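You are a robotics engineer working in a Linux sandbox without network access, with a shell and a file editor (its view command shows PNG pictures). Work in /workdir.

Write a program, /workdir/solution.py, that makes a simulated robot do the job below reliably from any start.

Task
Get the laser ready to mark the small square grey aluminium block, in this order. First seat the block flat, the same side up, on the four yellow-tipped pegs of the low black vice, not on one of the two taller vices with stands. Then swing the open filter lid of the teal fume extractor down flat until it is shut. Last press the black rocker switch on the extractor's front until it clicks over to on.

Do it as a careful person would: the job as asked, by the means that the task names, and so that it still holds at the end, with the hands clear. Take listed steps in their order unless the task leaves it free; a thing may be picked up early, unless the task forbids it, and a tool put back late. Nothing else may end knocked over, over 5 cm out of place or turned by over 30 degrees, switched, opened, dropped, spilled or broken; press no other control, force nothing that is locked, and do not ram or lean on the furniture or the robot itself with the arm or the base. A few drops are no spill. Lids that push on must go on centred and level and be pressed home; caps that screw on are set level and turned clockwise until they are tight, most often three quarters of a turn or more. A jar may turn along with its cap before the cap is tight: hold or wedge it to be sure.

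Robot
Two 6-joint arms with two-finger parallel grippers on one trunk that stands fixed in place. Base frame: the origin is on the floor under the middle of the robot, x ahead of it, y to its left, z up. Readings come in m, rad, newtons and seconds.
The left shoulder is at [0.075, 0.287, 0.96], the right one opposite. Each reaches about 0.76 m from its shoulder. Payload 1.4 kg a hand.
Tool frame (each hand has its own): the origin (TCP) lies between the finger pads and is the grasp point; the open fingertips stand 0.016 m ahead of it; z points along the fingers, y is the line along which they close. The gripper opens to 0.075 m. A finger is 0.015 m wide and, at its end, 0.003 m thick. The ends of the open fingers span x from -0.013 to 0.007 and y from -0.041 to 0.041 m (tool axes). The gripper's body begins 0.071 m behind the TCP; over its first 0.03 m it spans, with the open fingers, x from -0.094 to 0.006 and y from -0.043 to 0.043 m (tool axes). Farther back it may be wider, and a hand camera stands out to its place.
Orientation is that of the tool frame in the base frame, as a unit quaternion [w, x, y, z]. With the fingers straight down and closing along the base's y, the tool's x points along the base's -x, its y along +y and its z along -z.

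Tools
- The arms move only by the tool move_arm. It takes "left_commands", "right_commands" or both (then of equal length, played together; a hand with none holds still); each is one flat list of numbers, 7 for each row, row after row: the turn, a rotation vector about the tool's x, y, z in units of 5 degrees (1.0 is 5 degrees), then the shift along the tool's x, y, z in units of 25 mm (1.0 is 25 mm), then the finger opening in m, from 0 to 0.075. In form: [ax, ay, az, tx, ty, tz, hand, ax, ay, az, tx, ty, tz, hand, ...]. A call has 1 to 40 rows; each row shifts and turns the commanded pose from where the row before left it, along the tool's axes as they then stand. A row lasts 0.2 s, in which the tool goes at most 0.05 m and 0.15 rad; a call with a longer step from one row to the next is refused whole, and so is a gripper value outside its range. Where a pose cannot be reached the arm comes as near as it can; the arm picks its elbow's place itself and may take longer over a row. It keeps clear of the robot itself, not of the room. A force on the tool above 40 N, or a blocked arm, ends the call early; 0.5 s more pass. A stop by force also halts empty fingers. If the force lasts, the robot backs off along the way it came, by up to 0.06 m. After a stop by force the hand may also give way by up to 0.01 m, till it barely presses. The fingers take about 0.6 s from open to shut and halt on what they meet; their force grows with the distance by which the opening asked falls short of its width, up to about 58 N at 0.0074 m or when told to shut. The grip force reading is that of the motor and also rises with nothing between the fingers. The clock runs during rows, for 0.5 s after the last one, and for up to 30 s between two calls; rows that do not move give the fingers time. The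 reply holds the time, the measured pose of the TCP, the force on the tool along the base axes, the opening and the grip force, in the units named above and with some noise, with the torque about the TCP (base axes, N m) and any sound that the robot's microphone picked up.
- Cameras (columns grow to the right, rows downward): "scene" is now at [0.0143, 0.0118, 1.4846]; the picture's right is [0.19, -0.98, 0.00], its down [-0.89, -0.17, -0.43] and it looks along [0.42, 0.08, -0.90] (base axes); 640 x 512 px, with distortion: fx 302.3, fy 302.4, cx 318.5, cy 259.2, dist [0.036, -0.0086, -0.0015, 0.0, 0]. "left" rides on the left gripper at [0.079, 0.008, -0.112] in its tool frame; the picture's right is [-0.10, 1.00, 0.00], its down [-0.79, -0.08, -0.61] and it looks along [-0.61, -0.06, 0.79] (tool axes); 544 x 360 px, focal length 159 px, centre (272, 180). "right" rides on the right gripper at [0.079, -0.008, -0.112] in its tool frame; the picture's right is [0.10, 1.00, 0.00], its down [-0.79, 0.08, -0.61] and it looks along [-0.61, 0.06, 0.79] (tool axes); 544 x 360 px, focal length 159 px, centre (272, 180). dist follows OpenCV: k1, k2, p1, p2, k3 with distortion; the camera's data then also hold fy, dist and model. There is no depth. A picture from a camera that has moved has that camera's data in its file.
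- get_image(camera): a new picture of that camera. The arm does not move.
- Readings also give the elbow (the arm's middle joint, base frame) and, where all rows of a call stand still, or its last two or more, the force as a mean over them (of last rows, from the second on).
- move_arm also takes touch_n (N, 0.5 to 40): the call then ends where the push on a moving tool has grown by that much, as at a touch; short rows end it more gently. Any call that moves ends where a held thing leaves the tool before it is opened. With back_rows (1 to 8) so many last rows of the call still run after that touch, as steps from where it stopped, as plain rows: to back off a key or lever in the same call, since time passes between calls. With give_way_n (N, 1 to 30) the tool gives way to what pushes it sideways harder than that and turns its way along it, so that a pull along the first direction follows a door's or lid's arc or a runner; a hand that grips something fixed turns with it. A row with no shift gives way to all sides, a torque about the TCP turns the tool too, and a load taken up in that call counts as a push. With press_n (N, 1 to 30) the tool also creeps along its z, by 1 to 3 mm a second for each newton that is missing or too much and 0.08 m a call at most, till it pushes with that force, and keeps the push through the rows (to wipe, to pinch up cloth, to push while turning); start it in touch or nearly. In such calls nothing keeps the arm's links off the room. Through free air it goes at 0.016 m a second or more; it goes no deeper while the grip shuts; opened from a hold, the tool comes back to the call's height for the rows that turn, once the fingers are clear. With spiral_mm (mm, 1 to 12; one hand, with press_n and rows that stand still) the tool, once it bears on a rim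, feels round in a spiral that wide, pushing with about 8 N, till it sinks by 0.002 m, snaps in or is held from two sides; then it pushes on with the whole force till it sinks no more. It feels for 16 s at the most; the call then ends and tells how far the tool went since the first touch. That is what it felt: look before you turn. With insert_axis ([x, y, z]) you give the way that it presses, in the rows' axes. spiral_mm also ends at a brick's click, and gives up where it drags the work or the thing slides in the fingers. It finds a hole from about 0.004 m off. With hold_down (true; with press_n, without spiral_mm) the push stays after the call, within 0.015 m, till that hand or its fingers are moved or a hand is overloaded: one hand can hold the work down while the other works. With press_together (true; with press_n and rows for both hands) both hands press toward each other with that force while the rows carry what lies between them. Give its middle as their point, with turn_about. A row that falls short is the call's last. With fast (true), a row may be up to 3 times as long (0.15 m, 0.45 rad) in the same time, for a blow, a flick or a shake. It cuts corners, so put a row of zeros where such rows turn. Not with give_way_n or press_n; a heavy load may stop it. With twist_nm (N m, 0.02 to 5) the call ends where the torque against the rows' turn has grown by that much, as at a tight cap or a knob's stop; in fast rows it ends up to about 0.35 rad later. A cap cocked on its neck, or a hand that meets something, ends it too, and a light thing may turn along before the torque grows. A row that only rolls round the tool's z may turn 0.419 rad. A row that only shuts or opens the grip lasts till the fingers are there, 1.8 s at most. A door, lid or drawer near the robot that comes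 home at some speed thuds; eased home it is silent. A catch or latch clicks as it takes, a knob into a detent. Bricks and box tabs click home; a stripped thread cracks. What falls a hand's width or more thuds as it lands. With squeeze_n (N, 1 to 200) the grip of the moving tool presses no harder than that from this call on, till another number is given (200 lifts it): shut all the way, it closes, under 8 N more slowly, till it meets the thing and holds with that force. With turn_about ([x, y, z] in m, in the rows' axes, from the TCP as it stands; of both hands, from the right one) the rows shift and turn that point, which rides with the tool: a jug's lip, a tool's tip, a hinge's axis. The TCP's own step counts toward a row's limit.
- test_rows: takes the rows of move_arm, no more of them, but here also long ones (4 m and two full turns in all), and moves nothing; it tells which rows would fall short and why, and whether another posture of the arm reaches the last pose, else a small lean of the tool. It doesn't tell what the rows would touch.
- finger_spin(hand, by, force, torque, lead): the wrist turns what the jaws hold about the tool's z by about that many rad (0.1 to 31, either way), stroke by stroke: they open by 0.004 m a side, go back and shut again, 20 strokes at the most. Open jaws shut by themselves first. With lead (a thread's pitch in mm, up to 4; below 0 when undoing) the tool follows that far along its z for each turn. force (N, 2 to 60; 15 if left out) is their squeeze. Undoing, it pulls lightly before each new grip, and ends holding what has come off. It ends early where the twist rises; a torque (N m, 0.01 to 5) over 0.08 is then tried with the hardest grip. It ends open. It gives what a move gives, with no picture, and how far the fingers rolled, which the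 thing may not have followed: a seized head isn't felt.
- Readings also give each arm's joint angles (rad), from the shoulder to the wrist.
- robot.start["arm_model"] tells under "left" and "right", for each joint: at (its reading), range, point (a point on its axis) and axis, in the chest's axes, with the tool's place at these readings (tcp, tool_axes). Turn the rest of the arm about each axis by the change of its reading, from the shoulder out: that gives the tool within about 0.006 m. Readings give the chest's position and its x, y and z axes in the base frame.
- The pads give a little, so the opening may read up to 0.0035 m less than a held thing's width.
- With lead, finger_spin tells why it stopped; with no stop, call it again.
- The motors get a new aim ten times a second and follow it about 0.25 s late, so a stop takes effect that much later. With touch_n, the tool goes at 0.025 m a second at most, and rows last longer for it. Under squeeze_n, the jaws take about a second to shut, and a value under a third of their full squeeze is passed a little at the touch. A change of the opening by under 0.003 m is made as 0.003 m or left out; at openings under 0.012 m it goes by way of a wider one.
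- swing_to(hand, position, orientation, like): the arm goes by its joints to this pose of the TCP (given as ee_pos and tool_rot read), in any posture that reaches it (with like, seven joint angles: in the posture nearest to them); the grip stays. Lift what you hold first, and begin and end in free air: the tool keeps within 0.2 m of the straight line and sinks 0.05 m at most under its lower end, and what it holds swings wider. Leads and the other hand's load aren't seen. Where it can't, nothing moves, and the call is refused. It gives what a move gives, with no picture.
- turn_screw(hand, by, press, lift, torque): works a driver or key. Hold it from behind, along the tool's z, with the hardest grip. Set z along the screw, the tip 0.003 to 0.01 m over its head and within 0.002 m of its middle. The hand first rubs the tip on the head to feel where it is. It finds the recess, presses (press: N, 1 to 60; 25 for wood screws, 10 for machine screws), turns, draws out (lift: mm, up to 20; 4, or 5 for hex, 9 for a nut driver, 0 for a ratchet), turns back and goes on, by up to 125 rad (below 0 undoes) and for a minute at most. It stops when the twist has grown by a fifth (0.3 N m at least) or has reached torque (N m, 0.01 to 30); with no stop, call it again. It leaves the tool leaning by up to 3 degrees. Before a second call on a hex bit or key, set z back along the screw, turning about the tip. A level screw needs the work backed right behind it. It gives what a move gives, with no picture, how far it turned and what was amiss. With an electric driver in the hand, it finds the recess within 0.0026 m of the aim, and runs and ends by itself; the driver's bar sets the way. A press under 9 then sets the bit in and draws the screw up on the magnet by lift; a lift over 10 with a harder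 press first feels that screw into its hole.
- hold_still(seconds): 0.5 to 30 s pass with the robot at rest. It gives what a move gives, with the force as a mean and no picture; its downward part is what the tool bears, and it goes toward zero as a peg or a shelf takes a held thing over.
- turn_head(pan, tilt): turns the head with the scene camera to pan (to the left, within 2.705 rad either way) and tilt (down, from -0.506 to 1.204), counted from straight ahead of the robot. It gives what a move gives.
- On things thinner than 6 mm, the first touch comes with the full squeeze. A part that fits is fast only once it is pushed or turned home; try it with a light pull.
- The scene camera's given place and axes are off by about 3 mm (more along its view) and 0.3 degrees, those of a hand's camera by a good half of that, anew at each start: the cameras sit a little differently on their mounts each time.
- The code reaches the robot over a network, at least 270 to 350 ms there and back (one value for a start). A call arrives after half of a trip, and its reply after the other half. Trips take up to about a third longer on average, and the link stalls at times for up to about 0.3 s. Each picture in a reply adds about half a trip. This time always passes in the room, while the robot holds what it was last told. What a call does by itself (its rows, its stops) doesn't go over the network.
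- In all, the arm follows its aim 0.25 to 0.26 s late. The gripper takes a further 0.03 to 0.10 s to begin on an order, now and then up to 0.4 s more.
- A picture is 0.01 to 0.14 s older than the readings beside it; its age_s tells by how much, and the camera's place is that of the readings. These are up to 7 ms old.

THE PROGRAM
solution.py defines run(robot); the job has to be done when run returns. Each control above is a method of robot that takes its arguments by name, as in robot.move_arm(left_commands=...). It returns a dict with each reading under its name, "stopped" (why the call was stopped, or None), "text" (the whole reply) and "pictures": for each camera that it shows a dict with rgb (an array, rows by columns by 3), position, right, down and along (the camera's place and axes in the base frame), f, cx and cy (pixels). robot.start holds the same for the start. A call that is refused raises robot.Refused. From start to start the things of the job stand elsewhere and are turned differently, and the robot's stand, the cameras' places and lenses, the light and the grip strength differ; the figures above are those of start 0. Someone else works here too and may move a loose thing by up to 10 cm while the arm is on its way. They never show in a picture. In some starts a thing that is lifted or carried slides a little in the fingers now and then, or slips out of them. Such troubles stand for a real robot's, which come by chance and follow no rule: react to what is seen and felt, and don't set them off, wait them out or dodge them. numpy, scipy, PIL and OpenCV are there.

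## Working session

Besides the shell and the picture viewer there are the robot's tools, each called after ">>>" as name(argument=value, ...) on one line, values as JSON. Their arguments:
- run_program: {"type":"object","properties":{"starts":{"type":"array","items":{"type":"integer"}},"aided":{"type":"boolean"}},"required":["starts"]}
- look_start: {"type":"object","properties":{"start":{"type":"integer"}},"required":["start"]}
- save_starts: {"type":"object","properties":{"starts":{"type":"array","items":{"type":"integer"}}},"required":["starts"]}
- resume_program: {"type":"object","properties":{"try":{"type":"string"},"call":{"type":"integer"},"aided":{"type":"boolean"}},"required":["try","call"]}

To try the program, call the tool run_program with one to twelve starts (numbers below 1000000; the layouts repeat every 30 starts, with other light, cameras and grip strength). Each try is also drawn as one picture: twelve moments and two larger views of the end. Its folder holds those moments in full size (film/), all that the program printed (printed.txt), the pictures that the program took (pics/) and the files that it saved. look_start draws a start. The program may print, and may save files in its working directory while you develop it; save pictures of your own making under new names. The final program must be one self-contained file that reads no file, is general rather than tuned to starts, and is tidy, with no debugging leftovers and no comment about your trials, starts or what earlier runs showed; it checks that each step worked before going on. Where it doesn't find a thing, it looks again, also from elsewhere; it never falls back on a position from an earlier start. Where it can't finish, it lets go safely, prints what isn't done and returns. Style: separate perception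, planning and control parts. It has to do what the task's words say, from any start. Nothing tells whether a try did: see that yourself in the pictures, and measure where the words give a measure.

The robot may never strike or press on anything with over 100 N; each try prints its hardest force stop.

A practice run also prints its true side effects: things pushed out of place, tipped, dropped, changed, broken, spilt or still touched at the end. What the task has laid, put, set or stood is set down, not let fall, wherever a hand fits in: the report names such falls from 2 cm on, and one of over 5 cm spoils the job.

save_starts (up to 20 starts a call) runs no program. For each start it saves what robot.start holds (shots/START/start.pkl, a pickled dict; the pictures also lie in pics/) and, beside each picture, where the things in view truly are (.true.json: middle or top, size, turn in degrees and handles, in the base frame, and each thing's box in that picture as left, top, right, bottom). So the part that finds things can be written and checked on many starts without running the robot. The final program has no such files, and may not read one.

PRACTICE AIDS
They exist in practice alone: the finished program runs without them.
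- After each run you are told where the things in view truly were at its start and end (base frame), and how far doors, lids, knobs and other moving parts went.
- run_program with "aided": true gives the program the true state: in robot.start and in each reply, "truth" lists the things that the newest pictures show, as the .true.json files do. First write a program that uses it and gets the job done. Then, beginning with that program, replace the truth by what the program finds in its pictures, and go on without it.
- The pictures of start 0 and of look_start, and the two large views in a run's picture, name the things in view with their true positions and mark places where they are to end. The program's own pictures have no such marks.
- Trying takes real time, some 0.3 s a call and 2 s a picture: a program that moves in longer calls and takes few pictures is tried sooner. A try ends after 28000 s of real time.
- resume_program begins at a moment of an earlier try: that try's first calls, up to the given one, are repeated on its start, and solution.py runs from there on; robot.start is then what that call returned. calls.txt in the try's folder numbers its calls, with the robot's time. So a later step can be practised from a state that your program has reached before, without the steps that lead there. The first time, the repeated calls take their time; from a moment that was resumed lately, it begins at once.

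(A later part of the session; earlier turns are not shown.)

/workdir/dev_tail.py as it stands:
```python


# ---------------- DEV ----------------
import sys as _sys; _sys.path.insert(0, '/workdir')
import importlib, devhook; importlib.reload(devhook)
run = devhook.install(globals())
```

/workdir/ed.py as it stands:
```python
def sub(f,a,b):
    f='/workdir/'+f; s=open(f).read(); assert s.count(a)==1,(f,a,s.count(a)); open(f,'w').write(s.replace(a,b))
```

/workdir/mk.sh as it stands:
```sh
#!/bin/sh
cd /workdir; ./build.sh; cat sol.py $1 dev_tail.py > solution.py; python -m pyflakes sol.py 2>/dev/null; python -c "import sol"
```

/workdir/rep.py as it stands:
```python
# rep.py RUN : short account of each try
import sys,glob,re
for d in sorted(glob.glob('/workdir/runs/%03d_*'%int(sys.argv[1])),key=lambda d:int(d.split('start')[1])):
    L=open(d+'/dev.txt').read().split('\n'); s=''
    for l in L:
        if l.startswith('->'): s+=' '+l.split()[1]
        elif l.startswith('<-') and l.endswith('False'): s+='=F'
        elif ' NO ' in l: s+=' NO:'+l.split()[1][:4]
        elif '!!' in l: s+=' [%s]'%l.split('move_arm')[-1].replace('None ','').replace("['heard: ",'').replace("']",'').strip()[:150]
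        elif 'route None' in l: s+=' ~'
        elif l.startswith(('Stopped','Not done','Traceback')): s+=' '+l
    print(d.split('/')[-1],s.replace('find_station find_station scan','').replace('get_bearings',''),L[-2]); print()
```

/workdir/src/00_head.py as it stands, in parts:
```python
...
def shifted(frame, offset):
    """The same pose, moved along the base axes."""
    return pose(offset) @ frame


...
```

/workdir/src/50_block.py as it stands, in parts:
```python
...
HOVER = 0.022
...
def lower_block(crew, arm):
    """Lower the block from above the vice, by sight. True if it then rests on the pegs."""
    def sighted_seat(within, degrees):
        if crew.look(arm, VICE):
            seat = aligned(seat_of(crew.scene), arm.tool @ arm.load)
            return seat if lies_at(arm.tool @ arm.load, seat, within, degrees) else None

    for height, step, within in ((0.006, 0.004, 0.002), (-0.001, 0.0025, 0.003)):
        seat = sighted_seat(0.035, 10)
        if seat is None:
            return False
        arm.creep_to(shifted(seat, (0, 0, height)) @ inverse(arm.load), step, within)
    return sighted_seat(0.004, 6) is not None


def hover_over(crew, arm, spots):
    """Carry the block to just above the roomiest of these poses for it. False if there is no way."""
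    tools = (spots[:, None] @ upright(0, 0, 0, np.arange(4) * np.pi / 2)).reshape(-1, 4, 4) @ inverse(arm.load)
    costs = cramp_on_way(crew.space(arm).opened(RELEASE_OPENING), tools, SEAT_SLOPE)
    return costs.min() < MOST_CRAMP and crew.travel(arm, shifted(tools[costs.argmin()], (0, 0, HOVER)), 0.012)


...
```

>>> run_program(starts=[14,28,4,6,7,8], aided=true)

```text
start 14: the program ran to its end; ended at 215 s after 153 calls; force stops 0; side effects: none; picture: runs/019_start14/film.png
truly, at the start (base frame, m): aluminium block middle [0.653, -0.05, 0.76], turned 149.0 degrees; flat peg vice pegs top [0.491, -0.103, 0.824], turned -135.0 degrees; extractor filter lid middle [0.261, -0.545, 0.854], turned to 80.0 degrees (shut 0.0, open 88.0); extractor switch middle [0.292, -0.451, 0.804], turned to -12.0 degrees (shut -12.0, open 12.0); extractor hose middle [0.364, -0.513, 0.902], turned to 0.0 degrees (shut -25.0, open 22.0); mouse menu button middle [0.233, -0.38, 0.775], slid to -0.0 (shut 0.0, open 0.001); key strap middle [0.175, -0.523, 1.098]; mouse click button middle [0.219, -0.398, 0.775], slid to -0.0 (shut 0.0, open 0.001); mouse wheel middle [0.221, -0.386, 0.772], turned to -0.0 degrees (shut 0.0, open 360.0); wireless mouse middle [0.24, -0.401, 0.767], turned -128.0 degrees; long hex key middle [0.288, -0.354, 0.752], turned -135.0 degrees; wooden stick middle [0.288, -0.333, 0.753], turned -135.0 degrees; short hex key middle [0.293, -0.367, 0.752], turned -135.0 degrees; grey used filter middle [0.298, -0.527, 0.791], turned -140.0 degrees; lens cap middle [0.46, -0.207, 1.09], turned -135.0 degrees; fume extractor middle [0.357, -0.528, 0.792], turned -140.0 degrees
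truly, at the end (base frame, m): aluminium block middle [0.491, -0.103, 0.848], turned 137.0 degrees; flat peg vice pegs top [0.491, -0.103, 0.824], turned -135.0 degrees; extractor filter lid middle [0.287, -0.523, 0.831], turned to -0.0 degrees (shut 0.0, open 88.0); extractor switch middle [0.292, -0.451, 0.806], turned to 12.0 degrees (shut -12.0, open 12.0); extractor hose middle [0.364, -0.513, 0.902], turned to -0.0 degrees (shut -25.0, open 22.0); key strap middle [0.175, -0.523, 1.098]; spare key middle [0.19, -0.56, 1.174], turned -135.0 degrees; fume extractor middle [0.357, -0.529, 0.792], turned -140.0 degrees; mouse menu button middle [0.233, -0.38, 0.775], slid to -0.0 (shut 0.0, open 0.001); mouse click button middle [0.219, -0.398, 0.775], slid to -0.0 (shut 0.0, open 0.001); wireless mouse middle [0.24, -0.401, 0.767], turned -128.0 degrees; mouse wheel middle [0.221, -0.386, 0.772], turned to -0.0 degrees (shut 0.0, open 360.0); short hex key middle [0.293, -0.367, 0.752], turned -135.0 degrees; long hex key middle [0.288, -0.354, 0.752], turned -135.0 degrees; wooden stick middle [0.288, -0.333, 0.753], turned -135.0 degrees; glasses case lid middle [0.503, -0.454, 0.821], turned to -0.0 degrees (shut 0.0, open 95.0)
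truly, parts that move: extractor filter lid turns from 0 (shut) to 88 (open) degrees: 80 at the start, -0 to 80 on the way, -0 at the end; extractor switch turns from -12 (shut) to 12 (open) degrees: -12 at the start, -12 to 12 on the way, 12 at the end; extractor hose turns from -25 (shut) to 22 (open) degrees: 0 at the start, 0 to 0 on the way, -0 at the end; mouse menu button slides from 0 (shut) to 1 (open) mm: -0 at the start, -0 to -0 on the way, -0 at the end; mouse click button slides from 0 (shut) to 1 (open) mm: -0 at the start, -0 to -0 on the way, -0 at the end; mouse wheel turns from 0 (shut) to 360 (open) degrees: -0 at the start, -0 to -0 on the way, -0 at the end; emergency stop slides from 0 (shut) to 7 (open) mm: 0 at the start, 0 to 0 on the way, 0 at the end; lens locker door turns from 0 (shut) to 100 (open) degrees: 0 at the start, 0 to 0 on the way, 0 at the end
END cpu 26.0

The block is seated, the lid is shut and the extractor is on.

start 28: the program ran to its end; ended at 252 s after 148 calls; force stops 0; side effects: none; picture: runs/019_start28/film.png
truly, at the start (base frame, m): aluminium block middle [0.579, -0.183, 0.76], turned -52.0 degrees; flat peg vice pegs top [0.455, -0.209, 0.824], turned -135.0 degrees; extractor filter lid middle [0.225, -0.651, 0.854], turned to 80.0 degrees (shut 0.0, open 88.0); extractor switch middle [0.257, -0.557, 0.804], turned to -12.0 degrees (shut -12.0, open 12.0); stop screw middle [0.247, -0.335, 0.779], turned -135.0 degrees; stop screw middle [0.265, -0.354, 0.779], turned -135.0 degrees; stop screw middle [0.283, -0.372, 0.779], turned -135.0 degrees; flat peg vice screw middle [0.422, -0.243, 0.802], turned to 0.0 degrees (shut 0.0, open 360.0); flat peg vice jaw middle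 [0.441, -0.223, 0.811], slid to -0.0 (shut -0.018, open 0.002); wooden stick middle [0.253, -0.439, 0.753], turned -135.0 degrees; long hex key middle [0.252, -0.46, 0.752], turned -135.0 degrees; flat peg vice middle [0.454, -0.211, 0.811], turned -135.0 degrees; mouse menu button middle [0.198, -0.486, 0.775], slid to -0.0 (shut 0.0, open 0.001); pale blue plastic mat middle [0.424, -0.299, 0.751], turned -135.0 degrees; mouse wheel middle [0.186, -0.492, 0.772], turned to -0.0 degrees (shut 0.0, open 360.0); white backing tile middle [0.458, -0.308, 0.78], turned -135.0 degrees
truly, at the end (base frame, m): aluminium block middle [0.456, -0.211, 0.848], turned -41.0 degrees; flat peg vice pegs top [0.455, -0.209, 0.824], turned -135.0 degrees; extractor filter lid middle [0.252, -0.629, 0.831], turned to -0.0 degrees (shut 0.0, open 88.0); extractor switch middle [0.257, -0.557, 0.806], turned to 12.0 degrees (shut -12.0, open 12.0); key strap middle [0.14, -0.629, 1.098]; laser key middle [0.086, -0.652, 1.113], turned to -0.0 degrees (shut 0.0, open 90.0); emergency stop middle [0.045, -0.689, 1.116], slid to 0.0 (shut 0.0, open 0.007); mouse menu button middle [0.198, -0.486, 0.775], slid to -0.0 (shut 0.0, open 0.001); mouse click button middle [0.183, -0.504, 0.775], slid to -0.0 (shut 0.0, open 0.001); extractor hose middle [0.329, -0.619, 0.902], turned to -0.0 degrees (shut -25.0, open 22.0); mouse wheel middle [0.186, -0.492, 0.772], turned to -0.0 degrees (shut 0.0, open 360.0); wireless mouse middle [0.205, -0.507, 0.767], turned -128.0 degrees; lens cap middle [0.425, -0.313, 1.09], turned -135.0 degrees; sheet clamp bar middle [0.075, -0.742, 1.166], turned -137.0 degrees; laser source button middle [0.015, -0.742, 1.117], slid to -0.0 (shut 0.0, open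 0.003); stop screw middle [0.247, -0.335, 0.779], turned -135.0 degrees
truly, parts that move: extractor filter lid turns from 0 (shut) to 88 (open) degrees: 80 at the start, -0 to 80 on the way, -0 at the end; extractor switch turns from -12 (shut) to 12 (open) degrees: -12 at the start, -12 to 12 on the way, 12 at the end; flat peg vice screw turns from 0 (shut) to 360 (open) degrees: 0 at the start, 0 to 0 on the way, 0 at the end; flat peg vice jaw slides from -18 (shut) to 2 (open) mm: -0 at the start, -0 to -0 on the way, -0 at the end; mouse menu button slides from 0 (shut) to 1 (open) mm: -0 at the start, -0 to -0 on the way, -0 at the end; mouse wheel turns from 0 (shut) to 360 (open) degrees: -0 at the start, -0 to -0 on the way, -0 at the end; laser key turns from 0 (shut) to 90 (open) degrees: -0 at the start, -0 to -0 on the way, -0 at the end; extractor hose turns from -25 (shut) to 22 (open) degrees: 0 at the start, 0 to 0 on the way, -0 at the end
END cpu 43.1

The block is seated, the lid is shut and the extractor is on.

start 4: the program ran to its end; ended at 212 s after 138 calls; force stops 0; side effects: none; picture: runs/019_start4/film.png
truly, at the start (base frame, m): aluminium block middle [0.504, 0.407, 0.76], turned -161.0 degrees; flat peg vice pegs top [0.47, 0.274, 0.824], turned -90.0 degrees; extractor filter lid middle [0.62, -0.201, 0.854], turned to 80.0 degrees (shut 0.0, open 88.0); extractor switch middle [0.576, -0.113, 0.804], turned to -12.0 degrees (shut -12.0, open 12.0); lens cap middle [0.522, 0.179, 1.09], turned -90.0 degrees; flat peg vice screw middle [0.47, 0.227, 0.802], turned to 0.0 degrees (shut 0.0, open 360.0); flat peg vice jaw middle [0.47, 0.254, 0.811], slid to -0.0 (shut -0.018, open 0.002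); flat peg vice middle [0.47, 0.272, 0.811], turned -90.0 degrees; tray side clamp middle [0.541, 0.359, 0.976], slid to 0.0 (shut 0.0, open 0.064); white backing tile middle [0.542, 0.206, 0.78], turned -90.0 degrees; mouse menu button middle [0.483, -0.104, 0.775], slid to -0.0 (shut 0.0, open 0.001); mouse click button middle [0.486, -0.127, 0.775], slid to -0.0 (shut 0.0, open 0.001); key strap middle [0.544, -0.247, 1.098]; laser key middle [0.522, -0.3, 1.113], turned to -0.0 degrees (shut 0.0, open 90.0); wireless mouse middle [0.503, -0.114, 0.767], turned -83.0 degrees; wooden stick middle [0.489, -0.032, 0.753], turned -90.0 degrees
truly, at the end (base frame, m): aluminium block middle [0.471, 0.272, 0.848], turned -180.0 degrees; flat peg vice pegs top [0.47, 0.274, 0.824], turned -90.0 degrees; extractor filter lid middle [0.623, -0.167, 0.831], turned to -0.0 degrees (shut 0.0, open 88.0); extractor switch middle [0.576, -0.113, 0.806], turned to 12.0 degrees (shut -12.0, open 12.0); laser key middle [0.522, -0.3, 1.113], turned to -0.0 degrees (shut 0.0, open 90.0); key strap middle [0.544, -0.247, 1.098]; emergency stop middle [0.519, -0.355, 1.116], slid to 0.0 (shut 0.0, open 0.007); tray side clamp middle [0.541, 0.359, 0.976], slid to 0.0 (shut 0.0, open 0.064); stop screw middle [0.438, 0.322, 0.779], turned -90.0 degrees; laser source button middle [0.535, -0.414, 1.117], slid to -0.0 (shut 0.0, open 0.003); white plastic block middle [0.431, 0.518, 0.757], turned -90.0 degrees; mouse click button middle [0.486, -0.127, 0.775], slid to -0.0 (shut 0.0, open 0.001); lens locker door middle [0.506, 0.567, 0.827], turned to 0.0 degrees (shut 0.0, open 100.0); mouse wheel middle [0.479, -0.117, 0.772], turned to -0.0 degrees (shut 0.0, open 360.0); flat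 peg vice middle [0.47, 0.272, 0.811], turned -90.0 degrees; mouse menu button middle [0.483, -0.104, 0.775], slid to -0.0 (shut 0.0, open 0.001)
truly, parts that move: extractor filter lid turns from 0 (shut) to 88 (open) degrees: 80 at the start, -0 to 80 on the way, -0 at the end; extractor switch turns from -12 (shut) to 12 (open) degrees: -12 at the start, -12 to 12 on the way, 12 at the end; flat peg vice screw turns from 0 (shut) to 360 (open) degrees: 0 at the start, 0 to 0 on the way, -0 at the end; flat peg vice jaw slides from -18 (shut) to 2 (open) mm: -0 at the start, -0 to -0 on the way, 0 at the end; tray side clamp slides from 0 (shut) to 64 (open) mm: 0 at the start, 0 to 0 on the way, 0 at the end; mouse menu button slides from 0 (shut) to 1 (open) mm: -0 at the start, -0 to -0 on the way, -0 at the end; mouse click button slides from 0 (shut) to 1 (open) mm: -0 at the start, -0 to -0 on the way, -0 at the end; laser key turns from 0 (shut) to 90 (open) degrees: -0 at the start, -0 to -0 on the way, -0 at the end
END cpu 25.7

The block is seated, the lid is shut and the extractor is on.

start 6: the program ran to its end; ended at 218 s after 141 calls; force stops 0; side effects: none; picture: runs/019_start6/film.png
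truly, at the start (base frame, m): aluminium block middle [0.426, 0.367, 0.76], turned -111.0 degrees; flat peg vice pegs top [0.47, 0.224, 0.824], turned -90.0 degrees; extractor filter lid middle [0.62, -0.251, 0.854], turned to 80.0 degrees (shut 0.0, open 88.0); extractor switch middle [0.576, -0.163, 0.804], turned to -12.0 degrees (shut -12.0, open 12.0); lens cap middle [0.522, 0.129, 1.09], turned -90.0 degrees; flat peg vice screw middle [0.47, 0.177, 0.802], turned to 0.0 degrees (shut 0.0, open 360.0); flat peg vice jaw middle [0.47, 0.204, 0.811], slid to -0.0 (shut -0.018, open 0.002); flat peg vice middle [0.47, 0.222, 0.811], turned -90.0 degrees; tray side clamp middle [0.541, 0.309, 0.976], slid to 0.0 (shut 0.0, open 0.064); key strap middle [0.544, -0.297, 1.098]; white backing tile middle [0.542, 0.156, 0.78], turned -90.0 degrees; mouse menu button middle [0.483, -0.154, 0.775], slid to -0.0 (shut 0.0, open 0.001); laser key middle [0.522, -0.35, 1.113], turned to -0.0 degrees (shut 0.0, open 90.0); mouse click button middle [0.486, -0.177, 0.775], slid to -0.0 (shut 0.0, open 0.001); wireless mouse middle [0.503, -0.164, 0.767], turned -83.0 degrees; wooden stick middle [0.489, -0.082, 0.753], turned -90.0 degrees
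truly, at the end (base frame, m): aluminium block middle [0.475, 0.224, 0.848], turned -90.0 degrees; flat peg vice pegs top [0.47, 0.224, 0.824], turned -90.0 degrees; extractor filter lid middle [0.623, -0.217, 0.831], turned to -0.0 degrees (shut 0.0, open 88.0); extractor switch middle [0.577, -0.162, 0.806], turned to 12.0 degrees (shut -12.0, open 12.0); key strap middle [0.544, -0.297, 1.098]; laser key middle [0.522, -0.35, 1.113], turned to -0.0 degrees (shut 0.0, open 90.0); emergency stop middle [0.519, -0.405, 1.116], slid to 0.0 (shut 0.0, open 0.007); white plastic block middle [0.431, 0.468, 0.757], turned -90.0 degrees; tray side clamp middle [0.541, 0.309, 0.976], slid to 0.0 (shut 0.0, open 0.064); lens locker door middle [0.506, 0.517, 0.827], turned to 0.0 degrees (shut 0.0, open 100.0); mouse click button middle [0.486, -0.177, 0.775], slid to -0.0 (shut 0.0, open 0.001); mouse wheel middle [0.479, -0.167, 0.772], turned to -0.0 degrees (shut 0.0, open 360.0); mouse menu button middle [0.483, -0.154, 0.775], slid to -0.0 (shut 0.0, open 0.001); laptop tray middle [0.582, 0.512, 0.985], turned to -0.0 degrees (shut 0.0, open 40.0); wireless mouse middle [0.503, -0.164, 0.767], turned -83.0 degrees; stop screw middle [0.438, 0.272, 0.779], turned -90.0 degrees
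truly, parts that move: extractor filter lid turns from 0 (shut) to 88 (open) degrees: 80 at the start, -0 to 80 on the way, -0 at the end; extractor switch turns from -12 (shut) to 12 (open) degrees: -12 at the start, -12 to 12 on the way, 12 at the end; flat peg vice screw turns from 0 (shut) to 360 (open) degrees: 0 at the start, 0 to 0 on the way, -0 at the end; flat peg vice jaw slides from -18 (shut) to 2 (open) mm: -0 at the start, -0 to -0 on the way, 0 at the end; tray side clamp slides from 0 (shut) to 64 (open) mm: 0 at the start, 0 to 0 on the way, 0 at the end; mouse menu button slides from 0 (shut) to 1 (open) mm: -0 at the start, -0 to -0 on the way, -0 at the end; laser key turns from 0 (shut) to 90 (open) degrees: -0 at the start, -0 to -0 on the way, -0 at the end; mouse click button slides from 0 (shut) to 1 (open) mm: -0 at the start, -0 to -0 on the way, -0 at the end
END cpu 25.6

The block is seated, the lid is shut and the extractor is on.

start 7: the program ran to its end; ended at 211 s after 141 calls; force stops 0; side effects: none; picture: runs/019_start7/film.png
truly, at the start (base frame, m): aluminium block middle [0.396, 0.326, 0.76], turned -87.0 degrees; flat peg vice pegs top [0.42, 0.174, 0.824], turned -90.0 degrees; extractor filter lid middle [0.57, -0.301, 0.854], turned to 80.0 degrees (shut 0.0, open 88.0); extractor switch middle [0.526, -0.213, 0.804], turned to -12.0 degrees (shut -12.0, open 12.0); lens locker door middle [0.456, 0.467, 0.827], turned to 0.0 degrees (shut 0.0, open 100.0); key strap middle [0.494, -0.347, 1.098]; white plastic block middle [0.381, 0.418, 0.757], turned -90.0 degrees; mouse click button middle [0.436, -0.227, 0.775], slid to -0.0 (shut 0.0, open 0.001); mouse menu button middle [0.433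, -0.204, 0.775], slid to -0.0 (shut 0.0, open 0.001); laptop tray middle [0.532, 0.462, 0.985], turned to -0.0 degrees (shut 0.0, open 40.0); tray side clamp middle [0.491, 0.259, 0.976], slid to 0.0 (shut 0.0, open 0.064); wireless mouse middle [0.453, -0.214, 0.767], turned -83.0 degrees; stop screw middle [0.362, -0.063, 0.779], turned -90.0 degrees; wooden stick middle [0.439, -0.132, 0.753], turned -90.0 degrees; long hex key middle [0.454, -0.147, 0.752], turned -90.0 degrees; short hex key middle [0.467, -0.152, 0.752], turned -90.0 degrees
truly, at the end (base frame, m): aluminium block middle [0.419, 0.172, 0.848], turned -90.0 degrees; flat peg vice pegs top [0.42, 0.174, 0.824], turned -90.0 degrees; extractor filter lid middle [0.573, -0.267, 0.831], turned to -0.0 degrees (shut 0.0, open 88.0); extractor switch middle [0.526, -0.213, 0.806], turned to 11.9 degrees (shut -12.0, open 12.0); key strap middle [0.494, -0.347, 1.098]; laser key middle [0.472, -0.4, 1.113], turned to -0.0 degrees (shut 0.0, open 90.0); tray side clamp middle [0.491, 0.259, 0.976], slid to 0.0 (shut 0.0, open 0.064); laptop tray middle [0.532, 0.462, 0.985], turned to -0.0 degrees (shut 0.0, open 40.0); lens locker door middle [0.456, 0.467, 0.827], turned to 0.0 degrees (shut 0.0, open 100.0); emergency stop middle [0.469, -0.455, 1.116], slid to 0.0 (shut 0.0, open 0.007); white plastic block middle [0.381, 0.418, 0.757], turned -90.0 degrees; mouse click button middle [0.436, -0.227, 0.775], slid to -0.0 (shut 0.0, open 0.001); mouse wheel middle [0.429, -0.217, 0.772], turned to -0.0 degrees (shut 0.0, open 360.0); mouse menu button middle [0.433, -0.204, 0.775], slid to -0.0 (shut 0.0, open 0.001); wireless mouse middle [0.453, -0.214, 0.767], turned -83.0 degrees; spare key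 middle [0.531, -0.362, 1.174], turned -91.0 degrees
truly, parts that move: extractor filter lid turns from 0 (shut) to 88 (open) degrees: 80 at the start, -0 to 80 on the way, -0 at the end; extractor switch turns from -12 (shut) to 12 (open) degrees: -12 at the start, -12 to 11.9 on the way, 11.9 at the end; lens locker door turns from 0 (shut) to 100 (open) degrees: 0 at the start, 0 to 0 on the way, 0 at the end; mouse click button slides from 0 (shut) to 1 (open) mm: -0 at the start, -0 to -0 on the way, -0 at the end; mouse menu button slides from 0 (shut) to 1 (open) mm: -0 at the start, -0 to -0 on the way, -0 at the end; laptop tray turns from 0 (shut) to 40 (open) degrees: -0 at the start, -0 to -0 on the way, -0 at the end; tray side clamp slides from 0 (shut) to 64 (open) mm: 0 at the start, 0 to 0 on the way, 0 at the end; emergency stop slides from 0 (shut) to 7 (open) mm: 0 at the start, 0 to 0 on the way, 0 at the end
END cpu 26.4

The block is seated, the lid is shut and the extractor is on.

start 8: the program ran to its end; ended at 211 s after 140 calls; force stops 0; side effects: none; picture: runs/019_start8/film.png
truly, at the start (base frame, m): aluminium block middle [0.412, 0.343, 0.76], turned -78.0 degrees; flat peg vice pegs top [0.42, 0.224, 0.824], turned -90.0 degrees; extractor filter lid middle [0.57, -0.251, 0.854], turned to 80.0 degrees (shut 0.0, open 88.0); extractor switch middle [0.526, -0.163, 0.804], turned to -12.0 degrees (shut -12.0, open 12.0); stop screw middle [0.362, -0.013, 0.779], turned -90.0 degrees; mouse menu button middle [0.433, -0.154, 0.775], slid to -0.0 (shut 0.0, open 0.001); lens locker door middle [0.456, 0.517, 0.827], turned to 0.0 degrees (shut 0.0, open 100.0); mouse click button middle [0.436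, -0.177, 0.775], slid to -0.0 (shut 0.0, open 0.001); white plastic block middle [0.381, 0.468, 0.757], turned -90.0 degrees; tray side clamp middle [0.491, 0.309, 0.976], slid to 0.0 (shut 0.0, open 0.064); laptop tray middle [0.532, 0.512, 0.985], turned to -0.0 degrees (shut 0.0, open 40.0); wireless mouse middle [0.453, -0.164, 0.767], turned -83.0 degrees; wooden stick middle [0.439, -0.082, 0.753], turned -90.0 degrees; key strap middle [0.494, -0.297, 1.098]; long hex key middle [0.454, -0.097, 0.752], turned -90.0 degrees; short hex key middle [0.467, -0.102, 0.752], turned -90.0 degrees
truly, at the end (base frame, m): aluminium block middle [0.421, 0.222, 0.848], turned -89.0 degrees; flat peg vice pegs top [0.42, 0.224, 0.824], turned -90.0 degrees; extractor filter lid middle [0.573, -0.217, 0.831], turned to -0.0 degrees (shut 0.0, open 88.0); extractor switch middle [0.526, -0.163, 0.806], turned to 12.0 degrees (shut -12.0, open 12.0); key strap middle [0.494, -0.297, 1.098]; laser key middle [0.472, -0.35, 1.113], turned to -0.0 degrees (shut 0.0, open 90.0); emergency stop middle [0.469, -0.405, 1.116], slid to 0.0 (shut 0.0, open 0.007); mouse click button middle [0.436, -0.177, 0.775], slid to -0.0 (shut 0.0, open 0.001); mouse wheel middle [0.429, -0.167, 0.772], turned to -0.0 degrees (shut 0.0, open 360.0); mouse menu button middle [0.433, -0.154, 0.775], slid to -0.0 (shut 0.0, open 0.001); tray side clamp middle [0.491, 0.309, 0.976], slid to 0.0 (shut 0.0, open 0.064); wireless mouse middle [0.453, -0.164, 0.767], turned -83.0 degrees; white plastic block middle [0.381, 0.468, 0.757], turned -90.0 degrees; spare key middle [0.531, -0.312, 1.174], turned -91.0 degrees; lens locker door middle [0.456, 0.517, 0.827], turned to 0.0 degrees (shut 0.0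, open 100.0); laser source button middle [0.485, -0.464, 1.117], slid to -0.0 (shut 0.0, open 0.003)
truly, parts that move: extractor filter lid turns from 0 (shut) to 88 (open) degrees: 80 at the start, -0 to 80 on the way, -0 at the end; extractor switch turns from -12 (shut) to 12 (open) degrees: -12 at the start, -12 to 12 on the way, 12 at the end; mouse menu button slides from 0 (shut) to 1 (open) mm: -0 at the start, -0 to -0 on the way, -0 at the end; lens locker door turns from 0 (shut) to 100 (open) degrees: 0 at the start, 0 to 0 on the way, 0 at the end; mouse click button slides from 0 (shut) to 1 (open) mm: -0 at the start, -0 to -0 on the way, -0 at the end; tray side clamp slides from 0 (shut) to 64 (open) mm: 0 at the start, 0 to 0 on the way, 0 at the end; laptop tray turns from 0 (shut) to 40 (open) degrees: -0 at the start, -0 to -0 on the way, -0 at the end; laser key turns from 0 (shut) to 90 (open) degrees: -0 at the start, -0 to -0 on the way, -0 at the end
END cpu 22.9

The block is seated, the lid is shut and the extractor is on.
```

```bash
cd /workdir && python rep.py 19; grep -n "put_down" -A32 runs/019_start6/dev.txt | cut -c1-210; grep -h "held q" runs/019*/dev.txt | cut -c1-200
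```

```text
019_start4   seat_block find_block scan pick_up close_in put_down lower_block find_block shut_lid swing_lid swing_lid [click] switch_on ~ press_rocker [click] check_block let_go END cpu 25.7

019_start6   seat_block find_block scan pick_up close_in NO:alum=F=F find_block pick_up close_in put_down lower_block find_block shut_lid swing_lid swing_lid [click] switch_on press_rocker [click] check_block let_go END cpu 25.6

019_start7   seat_block find_block scan pick_up close_in NO:alum=F=F find_block pick_up close_in put_down lower_block find_block shut_lid swing_lid swing_lid [click] switch_on press_rocker [click] check_block let_go END cpu 26.4

019_start8   seat_block find_block scan pick_up close_in put_down lower_block find_block shut_lid swing_lid swing_lid [click] switch_on press_rocker [click] check_block let_go END cpu 22.9

019_start14   seat_block find_block scan pick_up close_in put_down lower_block find_block shut_lid swing_lid swing_lid swing_lid [click] switch_on press_rocker [click] check_block ~ ~ ~ let_go END cpu 26.0

019_start28   NO:fume NO:fume NO:fume NO:fume seat_block find_block scan pick_up close_in NO:alum=F=F find_block pick_up close_in put_down lower_block find_block shut_lid swing_lid ~ swing_lid [click] switch_on ~ ~ press_rocker [click] check_block let_go END cpu 43.1

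61:-> put_down cpu 11.7
62-     route 2 room [26.5 22. ]
63-  44 l rows 11 tool [457.  228.  869.5] lag [ -6.9   2.2 -10.1] [0.1 2.  0.7] F [0.2, 1.1, -3.7] w 39.3/55N
64--> lower_block cpu 12.2
65-  45 PIC hand oriented True sup [0.73 0.77] len [148.  30.] corr [-2.2  2.2 -2.2] [ 0.4 -0.4  0.6]
66-       ok  low vice q 1.30 sup 0.69 len 81 at [472.4 225.2 838. ] yaw 0.4 tilt 0.0 | off [-1.2 -0.8] yaw 0.4 
67-       held q 1.00 sup 0.94 len 35 slid [ 0.5  0.8 -0.7] [ 0.3 -1.8  0.1] sd [ 0.9  1.4 12.4] at [461.5 231.2 858.4] tilt 1.2 | off [-2.   0.2  0.4]
68-  50 l crept 5 calls to [465.5 224.3 862.9] miss [-0.9  0.8 -1.1] [-0.1  0.2  0.1] F [-3.8, 1.9, 0.8]
69-  51 PIC hand oriented True sup [0.7  0.73] len [138.  30.] corr [0.4 0.2 0.4] [-0.  -0.1  0.1]
70-       ok  low vice q 1.29 sup 0.69 len 77 at [472.9 225.1 837.9] yaw 0.4 tilt 0.0 | off [-0.6 -0.8] yaw 0.4 
71-       held q 1.00 sup 0.97 len 36 slid [ 1.2 -0.1  0.9] [-0.   0.7  0.1] sd [ 0.9  1.3 12.8] at [471.7 226.1 851.8] tilt 0.9 | off [-1.8  0.1  0.8]
72-  56 l crept 5 calls to [465.9 224.3 857.2] miss [ 2.6 -1.3  2.6] [ 0.1 -0.9 -0.1] F [0.8, 0.6, 1.5]
73-  57 PIC hand oriented True sup [0.69 0.75] len [130.  29.] corr [0.7 0.6 0.6] [-0.1  0.1  0. ]
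74-       ok  low vice q 1.30 sup 0.69 len 74 at [472.9 224.9 837.9] yaw 0.4 tilt 0.0 | off [-0.6 -1.1] yaw 0.4 
75-       held q 1.00 sup 0.97 len 36 slid [ 0.4  0.1 -0. ] [-0.   0.   0.3] sd [ 0.9  1.3 13. ] at [476.2 224.5 849.8] tilt 1.0 | off [-2.3 -0.5  0.8]
76-<- lower_block True
77-  58 l rows 3 tool [470.5 223.9 861.5] lag [0.7 0.4 2.6] [ 0.1 -0.3  0.2] F [0.3, 0.4, 1.1] w 56.3/0N
78-  59 l rows 6 tool [450.6 224.  900.5] lag [ 1.9  0.8 -0.4] [0.1 0.  0.4] F [3.1, 0.1, 1.0] w 56.3/0N
79--> find_block cpu 12.9
80-     grip cost 0.9 pitch 45 op 66 slope 24
81-     grip cost 38.4 pitch 70 op 66 slope 57
82-     route 1 room [28.7 45.7]
83-  60 l rows 4 tool [422.6 227.3 947.5] lag [-1.2  2.7 -6. ] [-0.5  0.2  0.4] F [0.3, 0.0, -2.1] w 56.3/0N
84-  61 PIC hand oriented True sup [0.78 0.82] len [221.  35.] corr [-0.6 -1.4  0.3] [-0.1 -0.2 -0.2]
85-       ok  aluminium block q 1.25 sup 0.66 len 41 at [476.2 226.1 849.6] yaw 0.2 tilt 0.2 | off [-2.3  0.1] yaw 0.2 
86-<- find_block left
87--> shut_lid cpu 14.8
88-     route 1 room [47.5 59.3]
89-  62 l rows 15 tool [301.  441.1 995.4] lag [-0.9  1.4 -5. ] [-0.3  0.3  0.2] F [-0.3, -1.8, -1.1] w 56.3/0N
90-     push cost 54.0 yaw -27 pitch 82 roll 115
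91-     push cost 13.5 yaw -17 pitch 82 roll -8
92-     push cost 4.4 yaw 10 pitch 77 roll -13
93-     push cost 3.8 yaw 10 pitch 77 roll -18
       held q 1.00 sup 0.96 len 21 slid [-0.5  0.4  1.1] [-0.  -0.7  0.2] sd [ 1.5  2.1 75. ] at [491.  -98.7 853.6] tilt 1.4 | off [-1.   1.3  0.6]
       held q 1.00 sup 0.95 len 20 slid [-0.7 -0.   0.7] [ 0.1 -0.3 -0.1] sd [ 1.6  2.2 75.1] at [ 491.8 -103.7  853.5] tilt 0.1 | off [-0.2  0.3 -0.5]
       held q 1.00 sup 0.96 len 21 slid [ 0.  -0.1  0.3] [-0.  -0.3  0.1] sd [ 1.6  2.2 75. ] at [ 490.8 -102.9  849.9] tilt 0.5 | off [-0.2  1.1 -0.1]
       held q 1.00 sup 0.89 len 31 slid [ 0.5 -0.4  0.6] [-0.2  3.4  0. ] sd [ 1.1  1.7 15.3] at [ 455.  -209.5  862.3] tilt 4.6 | off [-1.7  1.3 -0.7]
       held q 1.00 sup 0.88 len 33 slid [0.3 0.1 0.1] [ 0.3  0.  -0.4] sd [ 1.1  1.7 15.3] at [ 456.2 -213.4  854.5] tilt 0.3 | off [-2.6  1.5 -1.5]
       held q 1.00 sup 0.88 len 33 slid [-0.1 -0.  -0.2] [ 0.2 -0.1 -0.3] sd [ 1.1  1.7 15.6] at [ 455.3 -212.4  848.3] tilt 0.5 | off [-2.5  1.4 -0.7]
       held q 1.00 sup 0.89 len 35 slid [-0.   0.2  2.1] [0.  3.1 0.1] sd [ 0.9  1.4 13. ] at [467.7 281.9 861.8] tilt 4.8 | off [-0.5  0.7 -1.2]
       held q 1.00 sup 0.97 len 35 slid [ 0.1 -0.1  0. ] [ 0.1 -0.2 -0. ] sd [ 0.9  1.4 13.6] at [471.1 273.7 854.4] tilt 0.4 | off [-1.1  0.5 -1.6]
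       held q 1.00 sup 0.97 len 35 slid [ 0.1 -0.1 -0.6] [ 0.3 -0.1 -0.4] sd [ 0.9  1.4 13.6] at [472.  273.4 848.4] tilt 0.6 | off [-1.2  0.2 -0.6]
       held q 1.00 sup 0.94 len 35 slid [ 0.5  0.8 -0.7] [ 0.3 -1.8  0.1] sd [ 0.9  1.4 12.4] at [461.5 231.2 858.4] tilt 1.2 | off [-2.   0.2  0.4]
       held q 1.00 sup 0.97 len 36 slid [ 1.2 -0.1  0.9] [-0.   0.7  0.1] sd [ 0.9  1.3 12.8] at [471.7 226.1 851.8] tilt 0.9 | off [-1.8  0.1  0.8]
       held q 1.00 sup 0.97 len 36 slid [ 0.4  0.1 -0. ] [-0.   0.   0.3] sd [ 0.9  1.3 13. ] at [476.2 224.5 849.8] tilt 1.0 | off [-2.3 -0.5  0.8]
       held q 1.00 sup 0.92 len 25 slid [ 0.3 -0.4 -0.1] [-0.1  0.  -0. ] sd [ 1.4  1.8 75.6] at [410.  182.3 858.5] tilt 1.9 | off [ 1.   3.3 -0.5]
       held q 1.00 sup 0.96 len 26 slid [ 0.4 -0.2  0.1] [-0.  -0.4 -0.1] sd [ 1.4  1.8 75.5] at [419.7 177.  852.9] tilt 0.3 | off [ 1.7  4.  -0.1]
       held q 1.00 sup 0.96 len 25 slid [ 0.3  0.3 -0.4] [-0.1  0.1  0.3] sd [ 1.4  1.8 75.5] at [420.7 175.7 848.5] tilt 0.2 | off [ 1.7  3.7 -0.5]
       held q 1.00 sup 0.85 len 36 slid [-1.6  0.1  1. ] [-0.  -0.6 -0. ] sd [ 0.8  1.3 16.6] at [417.2 226.1 860.1] tilt 1.7 | off [ 7.2 -1.9  0.1]
       held q 1.00 sup 0.92 len 36 slid [0.3 0.5 0.2] [-0.1  0.4  0.4] sd [ 0.8  1.3 14. ] at [427.  221.1 852.9] tilt 0.2 | off [ 7.  -1.9 -0.1]
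       held q 1.00 sup 0.90 len 36 slid [-0.2  0.1 -0.2] [-0.  -0.4  0. ] sd [ 0.9  1.3 14.8] at [427.9 220.6 848.4] tilt 0.6 | off [ 6.9 -1.4  0.4]
```

```bash
cd /workdir && python - <<'E'
from ed import sub
sub('src/50_block.py','((0.006, 0.004, 0.002), (-0.001, 0.0025, 0.003))','((0.015, 0.004, 0.002), (0.005, 0.0025, 0.0015), (-0.001, 0.002, 0.003))')
sub('src/50_block.py','shifted(tools[costs.argmin()], (0, 0, HOVER))','shifted(tools[costs.argmin()], (0, 0, 0.028))')
E
grep -n "PEG_" src/10_shapes.py | head -3; ./mk.sh
```

```text
92:PEG_OFFSET = 0.016
93:PEG_RADIUS = 0.0067
94:PEG_HEIGHT = 0.014
```

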